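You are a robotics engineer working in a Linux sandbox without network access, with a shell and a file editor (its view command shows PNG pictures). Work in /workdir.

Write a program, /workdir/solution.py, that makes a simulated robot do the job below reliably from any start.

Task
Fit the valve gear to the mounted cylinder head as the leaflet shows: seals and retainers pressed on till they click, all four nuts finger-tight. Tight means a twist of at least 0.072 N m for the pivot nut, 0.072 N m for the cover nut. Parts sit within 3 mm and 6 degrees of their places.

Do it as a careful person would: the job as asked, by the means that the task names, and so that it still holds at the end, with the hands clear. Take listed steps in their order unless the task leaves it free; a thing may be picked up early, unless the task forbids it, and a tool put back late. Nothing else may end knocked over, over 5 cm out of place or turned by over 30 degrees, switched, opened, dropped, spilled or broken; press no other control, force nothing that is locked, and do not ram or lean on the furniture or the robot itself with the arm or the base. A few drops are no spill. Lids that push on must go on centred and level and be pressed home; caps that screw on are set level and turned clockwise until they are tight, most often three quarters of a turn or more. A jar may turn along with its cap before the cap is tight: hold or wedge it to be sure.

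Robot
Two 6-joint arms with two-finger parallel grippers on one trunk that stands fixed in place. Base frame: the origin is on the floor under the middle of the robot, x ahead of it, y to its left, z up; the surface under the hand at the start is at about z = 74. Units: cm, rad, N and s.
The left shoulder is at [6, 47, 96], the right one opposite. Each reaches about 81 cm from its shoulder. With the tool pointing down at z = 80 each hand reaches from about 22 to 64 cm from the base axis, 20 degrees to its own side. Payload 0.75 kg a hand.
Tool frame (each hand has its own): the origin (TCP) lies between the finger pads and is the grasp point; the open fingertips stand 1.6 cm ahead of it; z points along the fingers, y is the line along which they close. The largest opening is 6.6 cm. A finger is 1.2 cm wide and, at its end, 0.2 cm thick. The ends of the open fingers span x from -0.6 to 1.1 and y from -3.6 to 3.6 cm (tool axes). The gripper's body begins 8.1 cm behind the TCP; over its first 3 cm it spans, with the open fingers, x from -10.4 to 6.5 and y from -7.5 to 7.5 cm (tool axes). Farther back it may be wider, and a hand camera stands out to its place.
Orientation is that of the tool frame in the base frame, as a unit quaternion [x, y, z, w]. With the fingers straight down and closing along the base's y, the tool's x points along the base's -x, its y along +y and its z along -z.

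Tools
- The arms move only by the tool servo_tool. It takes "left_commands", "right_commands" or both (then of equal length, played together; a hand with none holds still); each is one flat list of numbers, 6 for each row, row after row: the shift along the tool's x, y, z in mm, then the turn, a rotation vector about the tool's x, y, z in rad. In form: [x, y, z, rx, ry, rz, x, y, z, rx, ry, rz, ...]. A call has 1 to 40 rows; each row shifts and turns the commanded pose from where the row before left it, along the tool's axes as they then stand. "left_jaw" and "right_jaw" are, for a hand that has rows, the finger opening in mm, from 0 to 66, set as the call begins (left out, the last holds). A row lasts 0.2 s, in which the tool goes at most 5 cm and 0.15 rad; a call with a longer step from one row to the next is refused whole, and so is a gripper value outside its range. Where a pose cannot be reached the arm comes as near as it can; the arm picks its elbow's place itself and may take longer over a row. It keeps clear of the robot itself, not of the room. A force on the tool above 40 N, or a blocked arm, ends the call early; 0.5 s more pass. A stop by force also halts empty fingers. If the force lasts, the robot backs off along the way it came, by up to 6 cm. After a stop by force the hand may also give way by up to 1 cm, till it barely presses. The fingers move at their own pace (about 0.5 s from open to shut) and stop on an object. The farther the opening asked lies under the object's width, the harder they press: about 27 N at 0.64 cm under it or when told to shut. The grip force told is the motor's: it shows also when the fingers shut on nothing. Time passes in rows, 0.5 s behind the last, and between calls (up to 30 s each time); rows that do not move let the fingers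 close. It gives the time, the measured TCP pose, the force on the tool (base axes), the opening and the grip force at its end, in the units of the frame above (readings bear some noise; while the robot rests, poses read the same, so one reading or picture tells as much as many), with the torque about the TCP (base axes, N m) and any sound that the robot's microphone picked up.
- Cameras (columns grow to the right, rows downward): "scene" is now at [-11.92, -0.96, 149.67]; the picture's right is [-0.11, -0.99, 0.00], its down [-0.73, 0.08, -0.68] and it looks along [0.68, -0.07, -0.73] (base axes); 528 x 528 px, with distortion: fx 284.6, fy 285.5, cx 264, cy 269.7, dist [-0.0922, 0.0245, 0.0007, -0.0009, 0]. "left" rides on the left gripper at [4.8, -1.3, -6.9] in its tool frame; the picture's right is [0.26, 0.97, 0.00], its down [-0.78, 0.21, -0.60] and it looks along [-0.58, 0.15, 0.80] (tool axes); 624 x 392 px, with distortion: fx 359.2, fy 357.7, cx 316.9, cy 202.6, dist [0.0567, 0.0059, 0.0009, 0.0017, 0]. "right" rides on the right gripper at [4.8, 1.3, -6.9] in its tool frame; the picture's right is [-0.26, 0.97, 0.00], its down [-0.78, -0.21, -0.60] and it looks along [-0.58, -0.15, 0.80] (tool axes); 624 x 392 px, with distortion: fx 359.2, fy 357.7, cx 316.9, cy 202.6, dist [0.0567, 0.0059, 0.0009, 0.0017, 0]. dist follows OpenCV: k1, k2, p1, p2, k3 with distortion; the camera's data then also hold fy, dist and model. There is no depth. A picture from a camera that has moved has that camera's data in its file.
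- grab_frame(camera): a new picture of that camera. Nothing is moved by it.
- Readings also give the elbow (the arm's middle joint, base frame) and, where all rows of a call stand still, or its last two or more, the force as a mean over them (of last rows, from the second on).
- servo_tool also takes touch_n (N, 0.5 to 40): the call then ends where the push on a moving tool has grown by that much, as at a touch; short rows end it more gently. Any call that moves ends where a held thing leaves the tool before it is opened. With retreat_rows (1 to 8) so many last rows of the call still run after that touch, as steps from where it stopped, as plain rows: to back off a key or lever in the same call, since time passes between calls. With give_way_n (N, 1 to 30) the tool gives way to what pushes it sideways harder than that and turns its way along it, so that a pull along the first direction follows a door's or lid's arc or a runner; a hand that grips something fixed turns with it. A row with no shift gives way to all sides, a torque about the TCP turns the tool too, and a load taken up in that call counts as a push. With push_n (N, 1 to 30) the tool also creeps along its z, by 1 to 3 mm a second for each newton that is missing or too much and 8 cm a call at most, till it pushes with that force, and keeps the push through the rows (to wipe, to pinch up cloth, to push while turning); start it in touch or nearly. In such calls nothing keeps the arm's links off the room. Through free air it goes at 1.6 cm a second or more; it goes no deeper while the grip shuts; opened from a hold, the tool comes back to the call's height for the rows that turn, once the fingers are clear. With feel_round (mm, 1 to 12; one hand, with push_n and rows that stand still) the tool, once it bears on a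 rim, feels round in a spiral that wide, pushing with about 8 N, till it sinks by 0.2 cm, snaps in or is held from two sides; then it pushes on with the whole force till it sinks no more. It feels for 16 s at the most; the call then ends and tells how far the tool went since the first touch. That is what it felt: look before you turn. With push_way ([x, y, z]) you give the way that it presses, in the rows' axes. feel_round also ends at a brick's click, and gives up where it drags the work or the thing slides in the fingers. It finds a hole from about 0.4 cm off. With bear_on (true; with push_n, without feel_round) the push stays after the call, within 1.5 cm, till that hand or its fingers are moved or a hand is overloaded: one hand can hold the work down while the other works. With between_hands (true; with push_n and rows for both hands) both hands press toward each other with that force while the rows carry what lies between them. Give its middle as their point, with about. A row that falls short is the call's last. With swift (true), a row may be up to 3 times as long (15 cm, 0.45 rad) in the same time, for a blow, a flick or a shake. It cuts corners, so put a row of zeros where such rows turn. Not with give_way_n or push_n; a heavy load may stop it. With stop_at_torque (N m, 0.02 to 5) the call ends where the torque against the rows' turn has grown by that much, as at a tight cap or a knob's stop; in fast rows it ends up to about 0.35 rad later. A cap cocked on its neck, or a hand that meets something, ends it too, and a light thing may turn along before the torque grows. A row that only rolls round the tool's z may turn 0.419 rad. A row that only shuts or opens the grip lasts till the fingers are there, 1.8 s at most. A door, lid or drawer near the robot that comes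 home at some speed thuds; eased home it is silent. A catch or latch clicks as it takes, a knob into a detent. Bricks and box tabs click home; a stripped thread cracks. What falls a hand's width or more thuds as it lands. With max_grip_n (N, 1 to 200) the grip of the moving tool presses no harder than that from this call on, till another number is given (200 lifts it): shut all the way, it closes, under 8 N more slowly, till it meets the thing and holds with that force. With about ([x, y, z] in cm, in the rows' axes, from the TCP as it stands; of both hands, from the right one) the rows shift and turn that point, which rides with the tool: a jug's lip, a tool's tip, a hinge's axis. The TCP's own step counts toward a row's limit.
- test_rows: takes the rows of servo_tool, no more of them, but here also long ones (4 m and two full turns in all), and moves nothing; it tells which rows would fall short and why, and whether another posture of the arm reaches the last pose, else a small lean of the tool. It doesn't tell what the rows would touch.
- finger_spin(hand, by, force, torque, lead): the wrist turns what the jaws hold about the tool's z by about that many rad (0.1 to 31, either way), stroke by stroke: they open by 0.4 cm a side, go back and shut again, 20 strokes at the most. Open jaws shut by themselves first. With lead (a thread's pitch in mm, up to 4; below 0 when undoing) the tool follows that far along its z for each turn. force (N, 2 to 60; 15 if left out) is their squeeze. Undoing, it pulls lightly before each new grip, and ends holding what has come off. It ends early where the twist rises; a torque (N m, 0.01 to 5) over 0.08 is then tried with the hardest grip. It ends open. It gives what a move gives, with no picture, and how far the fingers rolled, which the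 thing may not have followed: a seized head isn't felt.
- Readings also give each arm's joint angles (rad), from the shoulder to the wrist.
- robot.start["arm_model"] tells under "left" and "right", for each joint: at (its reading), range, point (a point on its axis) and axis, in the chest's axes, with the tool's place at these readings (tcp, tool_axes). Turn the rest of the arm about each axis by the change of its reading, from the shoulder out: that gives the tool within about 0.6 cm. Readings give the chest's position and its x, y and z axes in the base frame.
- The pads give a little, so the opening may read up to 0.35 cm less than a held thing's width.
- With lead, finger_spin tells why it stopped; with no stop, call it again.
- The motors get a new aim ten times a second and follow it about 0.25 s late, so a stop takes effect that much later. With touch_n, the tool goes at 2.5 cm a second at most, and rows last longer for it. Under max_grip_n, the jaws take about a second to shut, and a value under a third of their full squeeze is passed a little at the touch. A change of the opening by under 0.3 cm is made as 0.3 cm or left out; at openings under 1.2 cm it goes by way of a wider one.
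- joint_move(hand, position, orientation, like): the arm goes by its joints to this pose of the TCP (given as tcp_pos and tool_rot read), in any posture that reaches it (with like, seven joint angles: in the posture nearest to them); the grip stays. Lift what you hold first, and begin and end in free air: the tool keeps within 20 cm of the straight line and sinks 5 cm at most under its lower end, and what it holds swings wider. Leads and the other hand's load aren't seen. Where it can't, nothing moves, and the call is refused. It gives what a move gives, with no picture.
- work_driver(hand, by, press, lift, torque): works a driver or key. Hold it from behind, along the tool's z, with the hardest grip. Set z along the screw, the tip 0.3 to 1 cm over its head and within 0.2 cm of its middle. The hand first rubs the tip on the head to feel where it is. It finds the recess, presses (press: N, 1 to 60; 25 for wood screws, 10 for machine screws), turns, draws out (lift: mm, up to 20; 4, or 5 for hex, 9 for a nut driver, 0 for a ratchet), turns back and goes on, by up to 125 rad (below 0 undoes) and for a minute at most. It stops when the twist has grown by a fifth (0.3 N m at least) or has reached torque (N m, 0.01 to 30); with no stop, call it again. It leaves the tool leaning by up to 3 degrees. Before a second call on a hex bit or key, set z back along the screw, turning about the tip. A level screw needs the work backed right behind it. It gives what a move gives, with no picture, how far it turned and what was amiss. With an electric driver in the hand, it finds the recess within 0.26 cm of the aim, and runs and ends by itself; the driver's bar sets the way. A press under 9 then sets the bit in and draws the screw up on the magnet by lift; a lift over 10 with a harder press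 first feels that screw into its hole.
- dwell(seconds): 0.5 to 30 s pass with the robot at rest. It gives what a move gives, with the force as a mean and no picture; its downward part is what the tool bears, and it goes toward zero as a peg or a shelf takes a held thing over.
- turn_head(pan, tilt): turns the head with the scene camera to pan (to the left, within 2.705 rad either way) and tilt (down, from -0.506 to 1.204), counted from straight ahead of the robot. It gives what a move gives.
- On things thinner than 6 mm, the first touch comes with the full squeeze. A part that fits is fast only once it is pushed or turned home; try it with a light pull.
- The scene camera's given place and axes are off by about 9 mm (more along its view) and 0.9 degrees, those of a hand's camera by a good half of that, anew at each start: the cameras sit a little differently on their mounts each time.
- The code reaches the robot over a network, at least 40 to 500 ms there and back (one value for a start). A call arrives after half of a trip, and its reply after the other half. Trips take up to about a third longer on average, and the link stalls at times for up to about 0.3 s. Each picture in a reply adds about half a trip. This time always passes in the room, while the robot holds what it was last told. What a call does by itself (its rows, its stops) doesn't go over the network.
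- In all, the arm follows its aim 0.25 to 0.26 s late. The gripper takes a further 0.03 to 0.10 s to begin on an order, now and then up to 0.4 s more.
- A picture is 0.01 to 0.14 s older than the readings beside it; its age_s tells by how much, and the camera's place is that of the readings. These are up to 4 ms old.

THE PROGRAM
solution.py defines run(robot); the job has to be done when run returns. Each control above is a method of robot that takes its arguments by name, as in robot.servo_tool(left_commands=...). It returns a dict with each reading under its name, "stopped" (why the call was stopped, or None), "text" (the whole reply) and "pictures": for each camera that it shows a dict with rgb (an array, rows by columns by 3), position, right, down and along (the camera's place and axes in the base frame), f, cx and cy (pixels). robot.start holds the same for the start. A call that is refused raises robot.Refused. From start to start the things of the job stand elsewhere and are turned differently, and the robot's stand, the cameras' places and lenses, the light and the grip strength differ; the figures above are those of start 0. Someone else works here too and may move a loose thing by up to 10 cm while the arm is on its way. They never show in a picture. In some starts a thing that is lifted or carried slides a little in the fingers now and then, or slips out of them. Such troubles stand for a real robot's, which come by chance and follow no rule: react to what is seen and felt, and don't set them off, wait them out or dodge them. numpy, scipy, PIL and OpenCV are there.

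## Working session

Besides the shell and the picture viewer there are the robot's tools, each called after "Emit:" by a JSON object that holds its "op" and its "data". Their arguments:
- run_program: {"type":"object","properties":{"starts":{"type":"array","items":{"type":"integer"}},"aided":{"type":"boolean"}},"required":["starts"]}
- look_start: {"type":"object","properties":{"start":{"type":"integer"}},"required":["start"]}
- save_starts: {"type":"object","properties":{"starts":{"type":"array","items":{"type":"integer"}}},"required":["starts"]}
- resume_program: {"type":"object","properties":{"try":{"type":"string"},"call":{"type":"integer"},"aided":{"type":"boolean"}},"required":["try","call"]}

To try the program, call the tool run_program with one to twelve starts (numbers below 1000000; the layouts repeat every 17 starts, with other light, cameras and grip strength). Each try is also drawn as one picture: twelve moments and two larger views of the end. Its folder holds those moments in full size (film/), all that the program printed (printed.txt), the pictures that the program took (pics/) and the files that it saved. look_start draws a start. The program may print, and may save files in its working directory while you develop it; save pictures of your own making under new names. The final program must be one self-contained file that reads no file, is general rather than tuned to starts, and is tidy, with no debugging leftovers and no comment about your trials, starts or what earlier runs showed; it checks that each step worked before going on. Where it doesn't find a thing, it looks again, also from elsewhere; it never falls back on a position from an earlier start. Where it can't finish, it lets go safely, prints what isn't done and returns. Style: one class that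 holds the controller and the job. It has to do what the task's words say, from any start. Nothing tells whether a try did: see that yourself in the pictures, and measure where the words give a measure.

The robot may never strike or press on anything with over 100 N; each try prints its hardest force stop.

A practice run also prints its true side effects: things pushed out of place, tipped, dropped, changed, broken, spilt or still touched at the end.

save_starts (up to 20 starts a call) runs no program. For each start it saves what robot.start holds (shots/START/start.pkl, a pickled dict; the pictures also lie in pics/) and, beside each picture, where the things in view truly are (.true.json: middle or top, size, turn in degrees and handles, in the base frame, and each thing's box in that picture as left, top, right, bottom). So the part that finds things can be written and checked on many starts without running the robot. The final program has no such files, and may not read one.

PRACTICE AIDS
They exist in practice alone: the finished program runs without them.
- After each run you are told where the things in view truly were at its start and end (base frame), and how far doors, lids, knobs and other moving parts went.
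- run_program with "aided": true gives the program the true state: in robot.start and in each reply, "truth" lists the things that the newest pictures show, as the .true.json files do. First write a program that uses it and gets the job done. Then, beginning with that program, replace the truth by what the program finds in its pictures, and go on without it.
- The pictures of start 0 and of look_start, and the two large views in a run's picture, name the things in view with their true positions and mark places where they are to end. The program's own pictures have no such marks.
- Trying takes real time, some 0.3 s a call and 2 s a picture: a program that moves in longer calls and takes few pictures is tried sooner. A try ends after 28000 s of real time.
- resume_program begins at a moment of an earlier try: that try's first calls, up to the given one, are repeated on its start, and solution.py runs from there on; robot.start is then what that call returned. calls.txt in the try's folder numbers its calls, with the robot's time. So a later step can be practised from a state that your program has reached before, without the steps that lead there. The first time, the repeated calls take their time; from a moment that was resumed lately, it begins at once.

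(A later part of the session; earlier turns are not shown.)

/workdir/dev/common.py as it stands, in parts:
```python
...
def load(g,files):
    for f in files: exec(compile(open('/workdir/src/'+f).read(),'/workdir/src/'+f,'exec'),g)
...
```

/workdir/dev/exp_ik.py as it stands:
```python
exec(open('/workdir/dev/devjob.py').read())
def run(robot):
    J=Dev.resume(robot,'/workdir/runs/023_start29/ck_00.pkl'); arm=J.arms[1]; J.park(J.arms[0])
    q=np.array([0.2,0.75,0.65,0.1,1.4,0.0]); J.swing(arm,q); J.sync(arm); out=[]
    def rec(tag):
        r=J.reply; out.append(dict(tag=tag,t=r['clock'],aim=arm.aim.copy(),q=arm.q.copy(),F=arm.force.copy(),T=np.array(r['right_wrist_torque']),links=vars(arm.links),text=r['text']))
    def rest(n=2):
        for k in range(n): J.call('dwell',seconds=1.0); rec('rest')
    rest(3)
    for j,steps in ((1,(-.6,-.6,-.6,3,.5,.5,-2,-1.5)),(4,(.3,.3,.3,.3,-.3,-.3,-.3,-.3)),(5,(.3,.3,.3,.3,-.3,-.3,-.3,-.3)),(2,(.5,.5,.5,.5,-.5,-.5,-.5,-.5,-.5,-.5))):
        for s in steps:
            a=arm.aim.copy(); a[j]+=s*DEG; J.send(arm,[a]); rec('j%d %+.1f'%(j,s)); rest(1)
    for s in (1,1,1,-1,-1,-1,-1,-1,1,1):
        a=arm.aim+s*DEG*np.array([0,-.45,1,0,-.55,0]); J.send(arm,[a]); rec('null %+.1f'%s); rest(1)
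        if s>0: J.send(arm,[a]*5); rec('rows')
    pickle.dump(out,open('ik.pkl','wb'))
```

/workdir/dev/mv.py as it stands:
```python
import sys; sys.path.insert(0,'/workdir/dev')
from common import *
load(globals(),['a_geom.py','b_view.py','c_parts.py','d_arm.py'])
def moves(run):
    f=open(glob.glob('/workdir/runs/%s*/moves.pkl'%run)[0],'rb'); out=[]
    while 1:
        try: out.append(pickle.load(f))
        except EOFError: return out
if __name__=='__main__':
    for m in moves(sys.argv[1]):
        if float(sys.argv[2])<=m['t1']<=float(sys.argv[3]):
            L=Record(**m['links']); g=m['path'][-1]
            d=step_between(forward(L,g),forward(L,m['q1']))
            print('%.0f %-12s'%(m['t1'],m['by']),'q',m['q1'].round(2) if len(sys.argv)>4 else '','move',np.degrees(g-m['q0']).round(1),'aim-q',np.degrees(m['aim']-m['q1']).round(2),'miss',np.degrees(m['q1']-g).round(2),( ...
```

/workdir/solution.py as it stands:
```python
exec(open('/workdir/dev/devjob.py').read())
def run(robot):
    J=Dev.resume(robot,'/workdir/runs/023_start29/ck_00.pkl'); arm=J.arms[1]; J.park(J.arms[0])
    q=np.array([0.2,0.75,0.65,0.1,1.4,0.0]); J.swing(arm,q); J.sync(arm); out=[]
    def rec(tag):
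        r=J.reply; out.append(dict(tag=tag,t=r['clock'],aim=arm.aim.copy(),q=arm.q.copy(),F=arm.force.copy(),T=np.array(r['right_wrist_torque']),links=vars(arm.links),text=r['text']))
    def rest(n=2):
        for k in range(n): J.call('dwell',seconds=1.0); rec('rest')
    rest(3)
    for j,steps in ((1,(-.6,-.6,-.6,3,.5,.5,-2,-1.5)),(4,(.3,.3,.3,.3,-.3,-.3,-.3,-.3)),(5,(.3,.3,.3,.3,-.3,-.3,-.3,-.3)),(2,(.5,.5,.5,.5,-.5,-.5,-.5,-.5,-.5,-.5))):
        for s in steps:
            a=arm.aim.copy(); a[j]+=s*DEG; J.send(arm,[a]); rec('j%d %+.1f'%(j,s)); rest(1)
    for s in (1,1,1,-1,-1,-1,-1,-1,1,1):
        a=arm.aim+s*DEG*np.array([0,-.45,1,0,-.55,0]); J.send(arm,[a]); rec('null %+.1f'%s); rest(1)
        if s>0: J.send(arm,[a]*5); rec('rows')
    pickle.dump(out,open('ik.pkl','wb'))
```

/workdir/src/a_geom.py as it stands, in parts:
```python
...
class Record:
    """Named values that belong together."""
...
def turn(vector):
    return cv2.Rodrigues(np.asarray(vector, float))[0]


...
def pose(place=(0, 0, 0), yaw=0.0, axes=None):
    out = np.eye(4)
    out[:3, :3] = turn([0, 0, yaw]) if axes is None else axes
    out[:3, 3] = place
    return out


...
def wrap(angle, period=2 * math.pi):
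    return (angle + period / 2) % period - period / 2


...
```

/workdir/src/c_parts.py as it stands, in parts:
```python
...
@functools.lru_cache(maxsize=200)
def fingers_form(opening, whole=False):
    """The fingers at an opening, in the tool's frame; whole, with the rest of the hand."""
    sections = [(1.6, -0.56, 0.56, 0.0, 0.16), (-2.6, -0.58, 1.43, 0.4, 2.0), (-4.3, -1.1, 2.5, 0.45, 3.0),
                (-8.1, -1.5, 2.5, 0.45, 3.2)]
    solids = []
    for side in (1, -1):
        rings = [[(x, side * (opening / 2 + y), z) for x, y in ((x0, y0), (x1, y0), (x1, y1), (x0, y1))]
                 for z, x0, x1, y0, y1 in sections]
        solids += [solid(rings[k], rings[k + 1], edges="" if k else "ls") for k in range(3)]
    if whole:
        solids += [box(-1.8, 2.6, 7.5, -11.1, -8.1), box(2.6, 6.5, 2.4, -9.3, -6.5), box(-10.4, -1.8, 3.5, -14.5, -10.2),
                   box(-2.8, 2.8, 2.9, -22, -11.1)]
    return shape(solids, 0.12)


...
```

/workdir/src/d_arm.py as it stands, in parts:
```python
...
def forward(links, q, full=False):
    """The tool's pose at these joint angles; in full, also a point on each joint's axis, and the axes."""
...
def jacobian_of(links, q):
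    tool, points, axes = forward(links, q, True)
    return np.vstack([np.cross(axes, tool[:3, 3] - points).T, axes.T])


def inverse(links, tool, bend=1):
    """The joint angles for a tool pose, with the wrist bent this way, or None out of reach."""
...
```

```bash
cd /workdir; cat > dev/an_ik.py <<'E'
import sys; sys.path.insert(0,'/workdir/dev')
from mv import *
D=pickle.load(open(sorted(glob.glob('/workdir/runs/*/ik.pkl'))[-1],'rb')); L=Record(**D[0]['links']); a0=D[0]['aim']
print(D[0]['text'][:700])
for k,d in enumerate(D):
    Jc=jacobian_of(L,d['q']); tau=Jc[:3].T@d['F']/100+Jc[3:].T@d['T']
    nxt=D[k+1] if k+1<len(D) else d
    if d['tag']!='rest' and d['tag']!='rows': print('%-10s'%d['tag'],end=''); first=d['q']; continue
    if k<3 or d['tag']=='rows': print('%-10s'%d['tag'],end=''); first=D[max(k-1,0)]['q']
    f=lambda v:' '.join('%5.2f'%x for x in v)
    print('aim',f(np.degrees(d['aim']-a0)[[1,2,4,5]]),'| aim-q',f(np.degrees(d['aim']-d['q'])),'| tau',f(tau[[1,2,4,5]]),'| late',f(np.degrees(d['q']-first)[[1,2,4]]))
E
python dev/an_ik.py
```

```text
clock: 222.2
left_tcp_pos: [27.68, 44.44, 108.22]
left_tool_rot: [0.012, 0.999, 0.029, 0.02]
left_contact_force: [-2.9, 0.5, -1.7]
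left_mean force: [-2.3, 0.76, -1.28]
left_wrist_torque: [0.05, 0.11, -0.02]
left_grip_width: 6.6
left_finger_force: 0.2
left_joint angles: [0.176, -0.483, 0.0, 1.958, -0.065, 1.635, 0.147]
left_elbow: [-2.51, 48.51, 125.3]
right_tcp_pos: [65.44, -32.85, 100.04]
right_tool_rot: [-0.1, 0.979, 0.068, 0.164]
right_contact_force: [-4.2, 0.1, -1.5]
right_mean force: [-3.9, -0.63, -2.61]
right_wrist_torque: [-0.01, -0.14, 0.01]
right_grip_width: 6.6
right_finger_force: 0.0
right_joint angles: [0.201, 0.747, 0.0, 0.661, 0.103, 1.391, -0.005]
right_elbow: [30.29, -42.08, 
rest      aim  0.00  0.00  0.00  0.00 | aim-q -0.01 -1.68 -0.51 -0.17  0.06  0.10 | tau  1.30  1.36  0.79 -0.04 | late  0.00  0.00  0.00
rest      aim  0.00  0.00  0.00  0.00 | aim-q  0.01 -1.63 -0.50 -0.16  0.03  0.11 | tau  1.03  1.11  0.64  0.02 | late -0.05 -0.01  0.02
rest      aim  0.00  0.00  0.00  0.00 | aim-q -0.00 -1.63 -0.44  0.06  0.04  0.10 | tau  0.79  0.77  0.39  0.03 | late -0.01 -0.06 -0.00
j1 -0.6   aim -0.60  0.00  0.00  0.00 | aim-q -0.01 -2.28  0.09 -0.05 -0.31  0.12 | tau  1.68  1.53  0.75 -0.01 | late  0.00 -0.12  0.05
j1 -0.6   aim -1.20  0.00  0.00  0.00 | aim-q  0.02 -2.72 -0.01 -0.04 -0.32  0.12 | tau  0.70 -0.31 -0.80  0.02 | late -0.11  0.02  0.02
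j1 -0.6   aim -1.80  0.00  0.00  0.00 | aim-q  0.02 -2.82 -0.03 -0.05 -0.37  0.11 | tau -0.72 -2.32 -2.30  0.03 | late -0.10  0.03 -0.04
j1 +3.0   aim  1.20  0.00  0.00  0.00 | aim-q  0.08 -0.03 -1.05  0.05  0.29  0.22 | tau -0.20  0.56  0.74 -0.00 | late  0.23 -0.05  0.05
j1 +0.5   aim  1.70  0.00  0.00  0.00 | aim-q  0.10 -0.11 -0.92  0.04  0.14  0.20 | tau  0.84  1.93  1.75 -0.02 | late  0.20 -0.05  0.11
j1 +0.5   aim  2.20  0.00  0.00  0.00 | aim-q  0.11  0.09 -1.02  0.06  0.19  0.23 | tau -0.90 -0.48  0.05 -0.02 | late  0.05  0.00  0.04
j1 -2.0   aim  0.20  0.00  0.00  0.00 | aim-q  0.12 -1.91 -0.92 -0.05  0.11  0.21 | tau  1.50  1.29  0.56 -0.03 | late -0.03 -0.08  0.06
j1 -1.5   aim -1.30  0.00  0.00  0.00 | aim-q  0.08 -2.81 -0.61 -0.04 -0.07  0.24 | tau  1.65  0.78 -0.13  0.01 | late -0.02 -0.15  0.09
j4 +0.3   aim -1.30  0.00  0.30  0.00 | aim-q  0.07 -2.42 -0.83 -0.04  0.35  0.23 | tau -0.49 -2.07 -2.15 -0.00 | late -0.09  0.09 -0.03
j4 +0.3   aim -1.30  0.00  0.60  0.00 | aim-q  0.08 -2.52 -0.10 -0.05 -0.28  0.11 | tau  1.62  1.22  0.43 -0.06 | late -0.03 -0.14  0.11
j4 +0.3   aim -1.30  0.00  0.90  0.00 | aim-q  0.05 -2.30 -0.84 -0.06  0.33  0.11 | tau -0.32 -1.66 -1.73 -0.02 | late -0.03 -0.02  0.00
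j4 +0.3   aim -1.30  0.00  1.20  0.00 | aim-q  0.06 -2.28 -0.60 -0.07  0.24  0.10 | tau  0.73 -0.27 -0.80 -0.01 | late -0.04 -0.01  0.02
j4 -0.3   aim -1.30  0.00  0.90  0.00 | aim-q  0.05 -2.34  0.08 -0.07 -0.44  0.11 | tau  1.56  1.38  0.65  0.00 | late  0.00 -0.10  0.01
j4 -0.3   aim -1.30  0.00  0.60  0.00 | aim-q  0.04 -2.15 -0.61 -0.07 -0.03  0.12 | tau -0.93 -2.30 -2.08  0.00 | late -0.07  0.11 -0.05
j4 -0.3   aim -1.30  0.00  0.30  0.00 | aim-q  0.08 -2.26  0.38 -0.17 -0.67  0.12 | tau  1.61  1.59  0.87 -0.03 | late -0.05 -0.19  0.07
j4 -0.3   aim -1.30  0.00  0.00  0.00 | aim-q  0.06 -2.13 -0.21  0.11 -0.07  0.22 | tau -0.45 -1.37 -1.36  0.00 | late  0.01  0.01 -0.11
j5 +0.3   aim -1.30  0.00  0.00  0.30 | aim-q  0.04 -2.04 -0.35  0.10  0.03  0.01 | tau -0.88 -1.92 -1.69  0.01 | late -0.03  0.04 -0.05
j5 +0.3   aim -1.30  0.00  0.00  0.60 | aim-q  0.02 -1.92 -0.69  0.13  0.23  0.31 | tau -1.10 -2.25 -1.92 -0.01 | late -0.06  0.09 -0.03
j5 +0.3   aim -1.30  0.00  0.00  0.90 | aim-q  0.02 -1.85 -0.81  0.12  0.26  0.20 | tau -0.82 -2.01 -1.82 -0.02 | late -0.07  0.10 -0.04
j5 +0.3   aim -1.30  0.00  0.00  1.20 | aim-q -0.01 -1.79 -0.88  0.12  0.32  0.11 | tau -0.84 -1.97 -1.75 -0.02 | late -0.03  0.04 -0.01
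j5 -0.3   aim -1.30  0.00  0.00  0.90 | aim-q -0.02 -1.77 -0.93  0.10  0.32 -0.20 | tau -0.79 -1.84 -1.64 -0.01 | late -0.02  0.05  0.00
j5 -0.3   aim -1.30  0.00  0.00  0.60 | aim-q -0.06 -1.73 -0.92  0.22  0.31 -0.27 | tau -0.28 -1.05 -1.05  0.03 | late -0.03 -0.00  0.01
j5 -0.3   aim -1.30  0.00  0.00  0.30 | aim-q -0.08 -1.64 -1.01  0.23  0.35 -0.58 | tau -0.16 -0.88 -0.93  0.05 | late -0.05  0.03 -0.01
j5 -0.3   aim -1.30  0.00  0.00 -0.00 | aim-q -0.08 -1.66 -0.82  0.25  0.31 -0.56 | tau  1.22  1.17  0.62  0.02 | late -0.04 -0.03 -0.01
j2 +0.5   aim -1.30  0.50  0.00 -0.00 | aim-q -0.07 -1.49 -1.14  0.11  0.52 -0.07 | tau  0.70  0.36 -0.02  0.00 | late -0.05  0.01 -0.00
j2 +0.5   aim -1.30  1.00  0.00 -0.00 | aim-q -0.06 -1.49 -0.90 -0.07  0.32 -0.09 | tau  0.70  0.46  0.05  0.02 | late -0.03 -0.00  0.01
j2 +0.5   aim -1.30  1.50  0.00 -0.00 | aim-q -0.07 -1.47 -0.61  0.07  0.23 -0.06 | tau  0.89  0.91  0.48  0.01 | late  0.03 -0.11  0.09
j2 +0.5   aim -1.30  2.00  0.00 -0.00 | aim-q -0.09 -1.35 -0.65  0.22  0.41 -0.07 | tau -0.51 -0.94 -0.78 -0.02 | late -0.03  0.07 -0.08
j2 -0.5   aim -1.30  1.50  0.00 -0.00 | aim-q -0.07 -1.51 -0.40  0.07  0.04 -0.07 | tau  1.48  1.86  1.23 -0.02 | late  0.01 -0.10  0.01
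j2 -0.5   aim -1.30  1.00  0.00 -0.00 | aim-q -0.03 -1.37 -1.01 -0.05  0.34 -0.08 | tau -0.97 -1.72 -1.35 -0.00 | late -0.04  0.10 -0.12
j2 -0.5   aim -1.30  0.50  0.00 -0.00 | aim-q -0.06 -1.49 -0.78  0.21  0.03 -0.07 | tau  1.30  1.40  0.85 -0.03 | late -0.03 -0.03 -0.02
j2 -0.5   aim -1.30  0.00  0.00 -0.00 | aim-q -0.04 -1.64  0.09  0.13 -0.44 -0.08 | tau  1.56  1.95  1.32 -0.01 | late  0.02 -0.17  0.16
j2 -0.5   aim -1.30 -0.50  0.00 -0.00 | aim-q -0.05 -1.60 -0.12  0.05 -0.35 -0.06 | tau -0.42 -0.74 -0.56 -0.02 | late  0.00  0.00  0.00
j2 -0.5   aim -1.30 -1.00  0.00 -0.00 | aim-q -0.04 -1.62 -0.34 -0.05 -0.34 -0.16 | tau  0.22  0.06 -0.06  0.01 | late  0.00 -0.08 -0.02
null +1.0 aim -1.75  0.00 -0.55 -0.00 | aim-q -0.03 -2.01  0.60 -0.05 -0.72 -0.17 | tau -0.99 -1.57 -1.22  0.03 | late -0.02  0.06 -0.05
rows      aim -1.75  0.00 -0.55 -0.00 | aim-q -0.02 -2.02  0.59 -0.05 -0.72 -0.08 | tau -0.77 -1.31 -1.05  0.01 | late  0.01  0.01  0.00
null +1.0 aim -2.20  1.00 -1.10 -0.00 | aim-q  0.00 -2.29  0.58 -0.05 -0.66 -0.08 | tau -1.08 -2.01 -1.66  0.00 | late -0.00  0.00  0.00
rows      aim -2.20  1.00 -1.10 -0.00 | aim-q  0.02 -2.24  0.50 -0.05 -0.65 -0.08 | tau -0.90 -1.73 -1.44  0.01 | late -0.05  0.08 -0.01
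null +1.0 aim -2.65  2.00 -1.65 -0.00 | aim-q  0.06 -2.49  0.05 -0.06 -0.54 -0.01 | tau -1.10 -2.46 -2.15 -0.03 | late -0.06  0.09 -0.02
rows      aim -2.65  2.00 -1.65 -0.00 | aim-q  0.09 -2.45 -0.01 -0.15 -0.51  0.00 | tau -0.75 -2.08 -1.89  0.03 | late -0.04  0.07 -0.03
null -1.0 aim -2.20  1.00 -1.10 -0.00 | aim-q  0.07 -2.05 -0.64 -0.17 -0.08 -0.01 | tau  1.44  1.25  0.55  0.02 | late -0.02 -0.16  0.09
null -1.0 aim -1.75  0.00 -0.55 -0.00 | aim-q  0.09 -1.66 -0.52 -0.17 -0.02 -0.00 | tau  1.57  1.68  1.00  0.02 | late -0.00 -0.29  0.13
null -1.0 aim -1.30 -1.00  0.00 -0.00 | aim-q  0.09 -1.39  0.18 -0.16 -0.38 -0.07 | tau  1.59  2.19  1.63 -0.03 | late -0.03 -0.09  0.06
null -1.0 aim -0.85 -2.00  0.55 -0.00 | aim-q  0.02 -1.02 -0.51  0.06  0.01 -0.06 | tau  1.46  1.94  1.41  0.03 | late  0.05 -0.24  0.13
null -1.0 aim -0.40 -3.00  1.10 -0.00 | aim-q -0.01 -0.78 -0.25  0.06 -0.15 -0.06 | tau  1.47  2.46  2.08  0.00 | late  0.02 -0.08  0.03
null +1.0 aim -0.85 -2.00  0.55 -0.00 | aim-q -0.01 -1.05 -0.20  0.07 -0.36 -0.07 | tau -1.14 -1.34 -0.86  0.01 | late  0.04  0.02  0.00
rows      aim -0.85 -2.00  0.55 -0.00 | aim-q -0.02 -1.03 -0.28  0.07 -0.32 -0.07 | tau -0.78 -1.02 -0.69 -0.01 | late -0.02  0.07 -0.04
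null +1.0 aim -1.30 -1.00  0.00 -0.00 | aim-q -0.02 -1.46  0.55  0.07 -0.76 -0.07 | tau -1.25 -1.43 -0.92  0.02 | late  0.03  0.02  0.00
rows      aim -1.30 -1.00  0.00 -0.00 | aim-q -0.02 -1.45  0.47  0.07 -0.72 -0.07 | tau -0.98 -1.19 -0.80 -0.01 | late -0.01  0.08 -0.04
```

```bash
cd /workdir; cat > dev/an_ik2.py <<'E'
import sys; sys.path.insert(0,'/workdir/dev')
from mv import *
D=pickle.load(open(sorted(glob.glob('/workdir/runs/*/ik.pkl'))[-1],'rb')); L=Record(**D[0]['links'])
D=[d for d in D if d['tag']=='rest']
sets={'exp':[(L,d['aim'],d['q']) for d in D]}
for run,arm in (('023_start29','left'),('023_start29','right'),('023_start23','left'),('023_start30','left')):
    sets[run[-2:]+arm]=[(Record(**m['links']),m['aim'],m['q1']) for m in moves(run) if m['ok'] and m['free'] and m['arm']==arm and m['synced']]
def cands(P):
    out={}
    for g in (.05,.1,.2): out['pos%g'%g]=pose(np.round(P[:3,3]/g)*g,axes=P[:3,:3])
    R=Rotation.from_matrix(P[:3,:3])
    for g in (.01,.005,.001): out['quat%g'%g]=pose(P[:3,3],axes=Rotation.from_quat(np.round(R.as_quat()/g)*g).as_matrix())
    out['rv']=pose(P[:3,3],axes=turn(np.round(R.as_rotvec(),2)))
    out['eul']=pose(P[:3,3],axes=Rotation.from_euler('xyz',np.round(R.as_euler('xyz'),2)).as_matrix())
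    return out
for name,S in sets.items():
    E=np.array([a-q for L,a,q in S]); C=[cands(forward(L,a)) for L,a,q in S]
    print(name,len(S),end=': ')
    for k in C[0]:
        Pd=np.array([wrap(a-(inverse(L,c[k]) if inverse(L,c[k]) is not None else a)) for (L,a,q),c in zip(S,C)])
        print(k,'%.2f/%.2f'%(np.corrcoef(Pd[:,4],E[:,4])[0,1],np.corrcoef(Pd[:,5],E[:,5])[0,1]),end='  ')
    print()
# pose-space residual of the experiment, with the shoulder's lag taken out
for d in D[3:30]:
    e=d['aim']-d['q']; print(np.degrees(e).round(2), 'pitch(2+4) %.2f'%np.degrees(e[2]+e[4]))
E
python dev/an_ik2.py | head -8
```

```text
exp 47: pos0.05 -0.04/0.06  pos0.1 0.23/-0.09  pos0.2 -0.22/-0.03  quat0.01 0.01/-0.00  quat0.005 0.37/-0.15  quat0.001 0.35/0.02  rv -0.21/-0.15  eul -0.16/-0.23  
29left 133: pos0.05 0.07/0.06  pos0.1 0.05/-0.09  pos0.2 -0.15/-0.04  quat0.01 0.11/-0.01  quat0.005 -0.13/0.12  quat0.001 -0.03/0.03  rv 0.03/0.06  eul -0.03/-0.04  
29right 137: pos0.05 0.08/-0.14  pos0.1 -0.01/0.06  pos0.2 -0.09/-0.13  quat0.01 0.07/-0.06  quat0.005 -0.22/0.03  quat0.001 -0.06/0.09  rv -0.14/-0.06  eul 0.03/0.16  
23left 170: pos0.05 0.19/-0.02  pos0.1 -0.01/-0.09  pos0.2 -0.04/0.12  quat0.01 0.02/0.01  quat0.005 0.05/-0.02  quat0.001 -0.05/-0.01  rv -0.11/0.05  eul -0.03/-0.01  
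30left 118: pos0.05 0.04/0.08  pos0.1 -0.02/-0.12  pos0.2 -0.09/-0.18  quat0.01 -0.04/0.01  quat0.005 0.20/-0.18  quat0.001 0.13/-0.16  rv -0.04/-0.00  eul 0.03/0.00  
[-0.01 -2.28  0.09 -0.05 -0.31  0.12] pitch(2+4) -0.22
[ 0.02 -2.72 -0.01 -0.04 -0.32  0.12] pitch(2+4) -0.33
[ 0.02 -2.82 -0.03 -0.05 -0.37  0.11] pitch(2+4) -0.40
```

```bash
cd /workdir; sed -e 's/J.send(arm,\[a\]); rec/J.sync(arm,a); rec/g' -e 's/if s>0: J.send(arm,\[a\]\*5)/if s>0: J.send(arm,[a]*2)/' dev/exp_ik.py > solution.py; sed -i "s/^print(D\[0\]\['text'\]\[:700\])/print(np.diff([d['t'] for d in D])[:12])/; s/'| tau',f(tau\[\[1,2,4,5\]\]),//" dev/an_ik.py
```

```text
(no output)
```

Emit:
{"op": "resume_program", "data": {"try": "023_start29", "call": 55}}

```text
start 29: the program ran to its end; ended at 345 s after 99 calls; force stops 0; side effects: none; picture: runs/026_start29/film.png
truly, at the start (base frame, cm): valve spring middle [44.8, 32.6, 75.5], turned 176.0 degrees; push rod middle [35.5, 26.0, 79.8], turned -90.0 degrees; rocker arm middle [27.3, -19.2, 74.5], turned -78.0 degrees; valve spring middle [33.4, -5.1, 75.5], turned 73.0 degrees; push rod middle [35.5, 22.0, 79.8], turned -90.0 degrees; rocker arm middle [32.6, 9.6, 74.5], turned 161.0 degrees; guide plate middle [39.5, -31.6, 74.8], turned 19.0 degrees; cork gasket middle [48.1, -18.8, 74.9], turned -94.0 degrees; rocker cover middle [53.1, 17.1, 77.5], turned 85.0 degrees; stem seal middle [43.4, 26.2, 74.4], turned 132.0 degrees; stem seal middle [34.1, -20.9, 74.4], turned 147.0 degrees; spring retainer middle [27.0, -11.9, 74.4], turned 138.0 degrees; spring retainer middle [33.9, 1.8, 74.4], turned -38.0 degrees; pivot nut middle [25.5, 27.3, 74.6], turned -61.0 degrees; cover nut middle [43.8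, 19.5, 74.5], turned 121.0 degrees; cover nut middle [35.6, 16.9, 74.5], turned -124.0 degrees
truly, at the end (base frame, cm): valve spring middle [44.8, 32.6, 75.5], turned 176.0 degrees; push rod middle [35.5, 26.0, 79.8], turned -90.0 degrees; rocker arm middle [27.3, -19.2, 74.5], turned -78.0 degrees; valve spring middle [33.4, -5.1, 75.5], turned 73.0 degrees; push rod middle [35.5, 22.0, 79.8], turned -90.0 degrees; rocker arm middle [32.6, 9.6, 74.5], turned 161.0 degrees; guide plate middle [39.5, -31.6, 74.8], turned 19.0 degrees; cork gasket middle [48.1, -18.8, 74.9], turned -94.0 degrees; rocker cover middle [53.1, 17.1, 77.5], turned 85.0 degrees; stem seal middle [43.4, 26.2, 74.4], turned 132.0 degrees; spring retainer middle [27.0, -11.9, 74.4], turned 138.0 degrees; spring retainer middle [33.9, 1.8, 74.4], turned -38.0 degrees; pivot nut middle [25.5, 27.3, 74.6], turned -61.0 degrees; cover nut middle [43.8, 19.5, 74.5], turned 121.0 degrees; cover nut middle [35.6, 16.9, 74.5], turned -124.0 degrees; bronze bush middle [33.5, 45.0, 74.6], turned -90.0 degrees
```

```bash
cd /workdir; python dev/an_ik.py
```

```text
[1.7 1.7 0.9 1.7 0.9 1.6 0.9 1.7 1.  1.7 0.9 1.7]
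rest      aim  0.00  0.00  0.00  0.00 | aim-q -0.08 -1.51 -1.29  0.04  0.58 -0.17 | late  0.00  0.00  0.00
rest      aim  0.00  0.00  0.00  0.00 | aim-q -0.05 -1.50 -1.32  0.00  0.60 -0.16 | late -0.01  0.02 -0.02
rest      aim  0.00  0.00  0.00  0.00 | aim-q -0.04 -1.45 -1.39 -0.01  0.62 -0.16 | late -0.05  0.07 -0.02
j1 -0.6   aim -0.60  0.00  0.00  0.00 | aim-q -0.02 -2.23  0.11  0.00 -0.47 -0.15 | late  0.00 -0.15  0.02
j1 -0.6   aim -1.20  0.00  0.00  0.00 | aim-q -0.03 -2.69 -0.00 -0.00 -0.44 -0.16 | late -0.06  0.01  0.05
j1 -0.6   aim -1.80  0.00  0.00  0.00 | aim-q -0.02 -3.19  0.20  0.00 -0.49 -0.18 | late -0.04 -0.11  0.03
j1 +3.0   aim  1.20  0.00  0.00  0.00 | aim-q -0.02 -0.33 -0.44  0.07  0.07 -0.16 | late  0.10 -0.00 -0.03
j1 +0.5   aim  1.70  0.00  0.00  0.00 | aim-q -0.02  0.01 -0.90  0.06  0.32 -0.16 | late  0.05  0.06  0.04
j1 +0.5   aim  2.20  0.00  0.00  0.00 | aim-q -0.02 -0.44 -0.60  0.07  0.09 -0.16 | late  0.02 -0.00 -0.01
j1 -2.0   aim  0.20  0.00  0.00  0.00 | aim-q -0.03 -2.35 -0.69  0.07  0.21 -0.16 | late -0.06 -0.00 -0.00
j1 -1.5   aim -1.30  0.00  0.00  0.00 | aim-q -0.02 -2.56 -0.62  0.05  0.17 -0.17 | late -0.28  0.21 -0.29
j4 +0.3   aim -1.30  0.00  0.30  0.00 | aim-q -0.02 -2.12 -1.41  0.05  0.76 -0.16 | late -0.08  0.11 -0.02
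j4 +0.3   aim -1.30  0.00  0.60  0.00 | aim-q -0.01 -2.16 -0.87 -0.00  0.36 -0.17 | late -0.07 -0.04 -0.00
j4 +0.3   aim -1.30  0.00  0.90  0.00 | aim-q -0.05 -2.11 -0.84  0.29  0.37 -0.16 | late -0.03 -0.01  0.00
j4 +0.3   aim -1.30  0.00  1.20  0.00 | aim-q -0.04 -1.98 -0.99  0.17  0.70 -0.15 | late -0.06  0.08 -0.01
j4 -0.3   aim -1.30  0.00  0.90  0.00 | aim-q -0.03 -1.99 -0.82  0.18  0.28 -0.16 | late -0.01 -0.06  0.00
j4 -0.3   aim -1.30  0.00  0.60  0.00 | aim-q -0.02 -1.89 -1.03  0.19  0.32 -0.15 | late  0.00 -0.05 -0.03
j4 -0.3   aim -1.30  0.00  0.30  0.00 | aim-q -0.02 -1.97 -0.21  0.17 -0.24 -0.16 | late -0.00 -0.11  0.02
j4 -0.3   aim -1.30  0.00  0.00  0.00 | aim-q -0.01 -1.94 -0.11  0.05 -0.55 -0.18 | late -0.05 -0.02 -0.01
j5 +0.3   aim -1.30  0.00  0.00  0.30 | aim-q -0.00 -1.91 -0.02  0.06 -0.52  0.12 | late -0.03 -0.04 -0.03
j5 +0.3   aim -1.30  0.00  0.00  0.60 | aim-q  0.02 -1.77 -0.70  0.05  0.17  0.25 | late -0.03  0.08 -0.02
j5 +0.3   aim -1.30  0.00  0.00  0.90 | aim-q  0.02 -1.71 -0.79  0.05  0.21  0.55 | late -0.04  0.06 -0.04
j5 +0.3   aim -1.30  0.00  0.00  1.20 | aim-q -0.00 -1.81 -0.01  0.07 -0.33  0.47 | late -0.03 -0.02 -0.00
j5 -0.3   aim -1.30  0.00  0.00  0.90 | aim-q  0.01 -1.83  0.08  0.08 -0.36 -0.13 | late  0.02 -0.09  0.03
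j5 -0.3   aim -1.30  0.00  0.00  0.60 | aim-q  0.00 -1.75 -0.08  0.07 -0.32 -0.13 | late  0.01  0.00  0.01
j5 -0.3   aim -1.30  0.00  0.00  0.30 | aim-q -0.02 -1.80  0.18  0.07 -0.50 -0.43 | late -0.01 -0.07  0.05
j5 -0.3   aim -1.30  0.00  0.00 -0.00 | aim-q -0.00 -1.78  0.26  0.06 -0.53 -0.45 | late -0.01 -0.05  0.01
j2 +0.5   aim -1.30  0.50  0.00 -0.00 | aim-q  0.01 -1.52 -1.18  0.07  0.59 -0.22 | late -0.01  0.27 -0.13
j2 +0.5   aim -1.30  1.00  0.00 -0.00 | aim-q  0.01 -1.53 -0.79 -0.09  0.36  0.06 | late  0.06 -0.20  0.11
j2 +0.5   aim -1.30  1.50  0.00 -0.00 | aim-q  0.01 -1.46 -0.44  0.07  0.18  0.07 | late  0.00  0.01  0.01
j2 +0.5   aim -1.30  2.00  0.00 -0.00 | aim-q -0.01 -1.38 -0.70 -0.00  0.23  0.05 | late  0.01 -0.07  0.05
j2 -0.5   aim -1.30  1.50  0.00 -0.00 | aim-q  0.01 -1.49 -0.37  0.06 -0.02  0.05 | late  0.10 -0.46  0.16
j2 -0.5   aim -1.30  1.00  0.00 -0.00 | aim-q  0.02 -1.39 -0.99 -0.00  0.26  0.05 | late -0.02 -0.00  0.00
j2 -0.5   aim -1.30  0.50  0.00 -0.00 | aim-q -0.01 -1.53 -0.08  0.17 -0.43  0.05 | late -0.09  0.13 -0.10
j2 -0.5   aim -1.30  0.00  0.00 -0.00 | aim-q  0.03 -1.50 -0.60  0.07  0.05  0.05 | late  0.03 -0.08  0.02
j2 -0.5   aim -1.30 -0.50  0.00 -0.00 | aim-q  0.02 -1.55 -0.57  0.01 -0.15 -0.06 | late -0.02 -0.02 -0.02
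j2 -0.5   aim -1.30 -1.00  0.00 -0.00 | aim-q  0.02 -1.61 -0.35  0.18 -0.24  0.05 | late -0.03  0.00  0.01
null +1.0 aim -1.75  0.00 -0.55 -0.00 | aim-q  0.01 -1.93  0.12  0.17 -0.48  0.06 | late -0.03  0.08 -0.03
rows      aim -1.75  0.00 -0.55 -0.00 | aim-q -0.00 -1.90  0.08  0.17 -0.48  0.06 | late -0.03  0.04 -0.00
null +1.0 aim -2.20  1.00 -1.10 -0.00 | aim-q -0.01 -2.17 -0.27  0.07 -0.12  0.06 | late -0.12  0.87 -0.62
rows      aim -2.20  1.00 -1.10 -0.00 | aim-q -0.01 -2.11 -0.40  0.07 -0.05  0.06 | late -0.06  0.13 -0.07
null +1.0 aim -2.65  2.00 -1.65 -0.00 | aim-q  0.00 -2.38 -0.61  0.06  0.02  0.05 | late -0.09  0.14 -0.10
rows      aim -2.65  2.00 -1.65 -0.00 | aim-q -0.00 -2.36 -0.61  0.06  0.00  0.05 | late -0.02  0.00  0.01
null -1.0 aim -2.20  1.00 -1.10 -0.00 | aim-q -0.00 -1.90 -1.41  0.06  0.47  0.05 | late -0.05 -0.07  0.03
null -1.0 aim -1.75  0.00 -0.55 -0.00 | aim-q  0.00 -1.58 -1.00  0.08  0.42  0.05 | late -0.00 -0.10  0.03
null -1.0 aim -1.30 -1.00  0.00 -0.00 | aim-q  0.01 -1.19 -1.10  0.07  0.45  0.06 | late -0.00 -0.36  0.21
null -1.0 aim -0.85 -2.00  0.55 -0.00 | aim-q  0.03 -0.80 -1.54  0.07  0.72 -0.04 | late  0.01 -0.26  0.08
null -1.0 aim -0.40 -3.00  1.10 -0.00 | aim-q  0.02 -0.51 -1.40  0.06  0.67 -0.05 | late  0.03 -0.10  0.11
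null +1.0 aim -0.85 -2.00  0.55 -0.00 | aim-q  0.02 -0.87 -0.69  0.06  0.24 -0.05 | late -0.01  0.09 -0.02
rows      aim -0.85 -2.00  0.55 -0.00 | aim-q  0.00 -0.88 -0.72  0.06  0.22 -0.05 | late  0.02  0.03  0.02
null +1.0 aim -1.30 -1.00  0.00 -0.00 | aim-q  0.03 -1.19 -0.61  0.06  0.08 -0.04 | late -0.02  0.12 -0.09
rows      aim -1.30 -1.00  0.00 -0.00 | aim-q  0.03 -1.19 -0.61  0.06  0.08 -0.04 | late  0.01  0.00 -0.00
```

```bash
cd /workdir; cat > dev/an_ik3.py <<'E'
import sys; sys.path.insert(0,'/workdir/dev')
from mv import *
sets={}
for f in sorted(glob.glob('/workdir/runs/*/ik.pkl')):
    D=pickle.load(open(f,'rb')); L=Record(**D[0]['links']); sets[f[14:17]]=[(L,d['aim'],d['q']) for d in D if d['tag']=='rest']
for run,arm in (('023_start29','left'),('023_start29','right'),('023_start23','left'),('023_start30','left'),('023_start19','left')):
    sets[run[-2:]+arm]=[(Record(**m['links']),m['aim'],m['q1']) for m in moves(run) if m['ok'] and m['free'] and m['arm']==arm and m['synced']]
for name,S in sets.items():
    E=np.degrees([a-q for L,a,q in S]); P=np.array([forward(L,a)[:3,3] for L,a,q in S]); y=E[:,4]-E[:,4].mean()
    out=[]
    for k in range(3):
        gs=np.geomspace(.04,.6,3000); pw=np.abs(np.exp(2j*np.pi*P[None,:,k]/gs[:,None])@y)/np.sqrt(len(y)*(y@y)/2)
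        i=pw.argmax(); j=np.argmin(abs(gs-.1)); out.append('%s best %.4f %.2f (0.1: %.2f)'%('xyz'[k],gs[i],pw[i],abs(np.exp(2j*np.pi*P[:,k]/.1)@y)/np.sqrt(len(y)*(y@y)/2)))
    q2=np.array([q[2] for L,a,q in S])
    print(name,len(S),out,' sd e2,e4 by q2:',[(lo,int(m.sum()),E[m][:,[2,4]].std(0).round(2)) for lo,hi in((.3,.7),(.7,1),(1,1.4),(1.4,3)) for m in [(q2>lo)&(q2<hi)] if m.sum()>8])
E
python dev/an_ik3.py
```

```text
025 47 ['x best 0.0425 0.52 (0.1: 0.22)', 'y best 0.2021 0.24 (0.1: 0.08)', 'z best 0.0988 0.47 (0.1: 0.42)']  sd e2,e4 by q2: [(0.3, 47, array([0.46, 0.34]))]
026 47 ['x best 0.5824 0.58 (0.1: 0.36)', 'y best 0.1182 0.57 (0.1: 0.54)', 'z best 0.1110 0.55 (0.1: 0.33)']  sd e2,e4 by q2: [(0.3, 47, array([0.5, 0.4]))]
29left 133 ['x best 0.1124 0.38 (0.1: 0.19)', 'y best 0.1874 0.37 (0.1: 0.04)', 'z best 0.0839 0.33 (0.1: 0.17)']  sd e2,e4 by q2: [(0.7, 54, array([0.76, 0.5 ])), (1, 42, array([0.55, 0.29])), (1.4, 30, array([0.43, 0.26]))]
29right 137 ['x best 0.0627 0.32 (0.1: 0.06)', 'y best 0.3209 0.35 (0.1: 0.08)', 'z best 0.0445 0.33 (0.1: 0.14)']  sd e2,e4 by q2: [(0.3, 31, array([1.26, 0.75])), (0.7, 58, array([0.71, 0.46])), (1.4, 41, array([0.45, 0.37]))]
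23left 170 ['x best 0.0514 0.26 (0.1: 0.14)', 'y best 0.0479 0.28 (0.1: 0.07)', 'z best 0.1754 0.26 (0.1: 0.10)']  sd e2,e4 by q2: [(0.7, 59, array([0.52, 0.36])), (1, 35, array([0.41, 0.26])), (1.4, 73, array([0.36, 0.27]))]
30left 118 ['x best 0.0836 0.35 (0.1: 0.06)', 'y best 0.1088 0.36 (0.1: 0.21)', 'z best 0.2244 0.46 (0.1: 0.06)']  sd e2,e4 by q2: [(0.3, 14, array([1.18, 0.56])), (0.7, 46, array([0.63, 0.38])), (1, 23, array([0.53, 0.24])), (1.4, 35, array([0.58, 0.33]))]
19left 135 ['x best 0.0403 0.36 (0.1: 0.05)', 'y best 0.1683 0.32 (0.1: 0.07)', 'z best 0.4323 0.35 (0.1: 0.13)']  sd e2,e4 by q2: [(0.3, 11, array([0.95, 0.65])), (0.7, 95, array([0.74, 0.43])), (1, 17, array([0.45, 0.22])), (1.4, 12, array([0.46, 0.22]))]
```

```bash
cd /workdir; python - <<'E'
import re
def sub(f,a,b,n=1):
    s=open('src/'+f).read(); assert s.count(a)>=1,(f,a); open('src/'+f,'w').write(s.replace(a,b) if n==0 else s.replace(a,b,n))
sub('a_geom.py','''    """The fingers at an opening, in the tool's frame; whole, with the rest of the hand."""
    sections = [(1.6, -0.56, 0.56, 0.0, 0.16), (-2.6, -0.58, 1.43, 0.4, 2.0), (-4.3, -1.1, 2.5, 0.45, 3.0),
                (-8.1, -1.5, 2.5, 0.45, 3.2)]
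''','''XX''') if 0 else None
s=open('src/a_geom.py').read()+open('src/c_parts.py').read()
print([f for f in ('a_geom.py','c_parts.py') if 'def fingers_form' in open('src/'+f).read()])
E
cat dev/plantest.py
```

```text
['c_parts.py']
exec(open('/workdir/dev/devjob.py').read())
def truth_of(k):
    T={}
    for f in glob.glob(f'/workdir/shots/{k}/pics/*.true.json'):
        d=json.load(open(f)); T.update({str(t['centre']):t for t in (d if isinstance(d,list) else d.get('things',d))})
    for r in glob.glob('/workdir/runs/01[46]_start*'):
        if int(r.split('start')[1])%17==k:
            for f in sorted(glob.glob(r+'/v*.pkl'))[:8 if '014' in r else 99]: T.update({str(t['centre']):t for t in Loader(open(f,'rb')).load()['truth']})
    return list(T.values())
def setup(k):
    J=ValveGearJob(Record(start=pickle.load(open(f'/workdir/shots/{k}/start.pkl','rb')))); J.note=lambda *a:None
    R=truth_of(k); T=[from_truth(t) for t in R if t['name'] in NAME]; rods=[p[:3,3] for n,p in T if n=='rod']; c=np.mean(rods,0); c[2]=74
    if len(rods)==1: c[1]=round((c[1]-22-2)/5)*5+24
    J.head=J.new_thing('head',pose(c+[9.5,-22,0])); J.things=[J.head,J.new_thing('stand',pose(c)),J.new_thing('sticks',J.head.pose@pose([3,-19,0],np.pi*0))]+[J.new_thing(n,p) for n,p in T]
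    view=view_of(J.robot.start['pictures']['scene'],False); f=fit(view,head_form(),J.head.pose,[1.5,1.5,1,.02,.02,.02],reach=8); view.pose=J.head.pose@inv(f.pose)@view.pose
    b=J.spot_in_scene(view,"leaflet",[J.head.pose@pose([x,y,0],yaw*DEG) for x in(22,30) for y in(-12,0,12) for yaw in range(-20,21,4)],[2,2,.3,.01,.01,.1],24)
    J.things.append(J.new_thing('leaflet',b.pose))
    for t in J.things:
        if t.name=='rod': t.base=J.things[1]
    return J
if __name__=='__main__':
  for k in map(int,sys.argv[1:]):
    J=setup(k); print('== layout',k,J.head.pose[:2,3],len(J.things)-4,'parts'); T0=time.time()
    for step in [assembly()]:
        for spot in step:
            c=[t for t in J.things if t.name==spot.name and t.seat is None]
            if not c: t=J.new_thing(spot.name,J.head.pose@spot.place); t.seat=spot; J.things.append(t); continue
            thing=max(c,key=lambda t:t.pose[1,3]*np.sign(spot.place[1,3])); out=''; t0=time.time(); at=thing.pose[:2,3]-J.head.pose[:2,3]; worst=0
            for leg in range(3):
                p=J.plan_carry(thing,spot)
                if p is None: out+=' NONE yaw %d'%np.degrees(yaw_of(thing.pose)); worst=99; break
                over=(p.hold.place[2,0]>0); tl=np.pi-lean_of(p.hold.place); hd=lambda P:round(np.degrees(bearing((P@p.hold.place)[:3,0]*(1 if over else -1)))); worst=max(worst,p.cost-2.5*(not p.final))
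                out+=' [%s t%d %s c%.1f at%s h%d>%d'%(p.arm.name[0],round(tl/DEG),'AB'[int(over)]+' skew'*(p.hold.span>p.hold.width),p.cost,apply(p.hold.place,[0,0,1.6])[:2].round(1),hd(p.start),hd(p.end))
                if p.final: out+=' drop %.1f]'%(J.depth_for(p.end,p.hold.place,p.hold.width,spot,thing)[0]-spot.place[2,3]); break
                out+=' STAGE]'; thing.pose=p.end; thing.base=None
            thing.pose=J.head.pose@spot.place; thing.seat=spot
            if worst>4.5 or time.time()-t0>20: print('  %-9s %4.1fs'%(spot.name,time.time()-t0),at.round(1),out)
    print('  total %.0f s'%(time.time()-T0))
```

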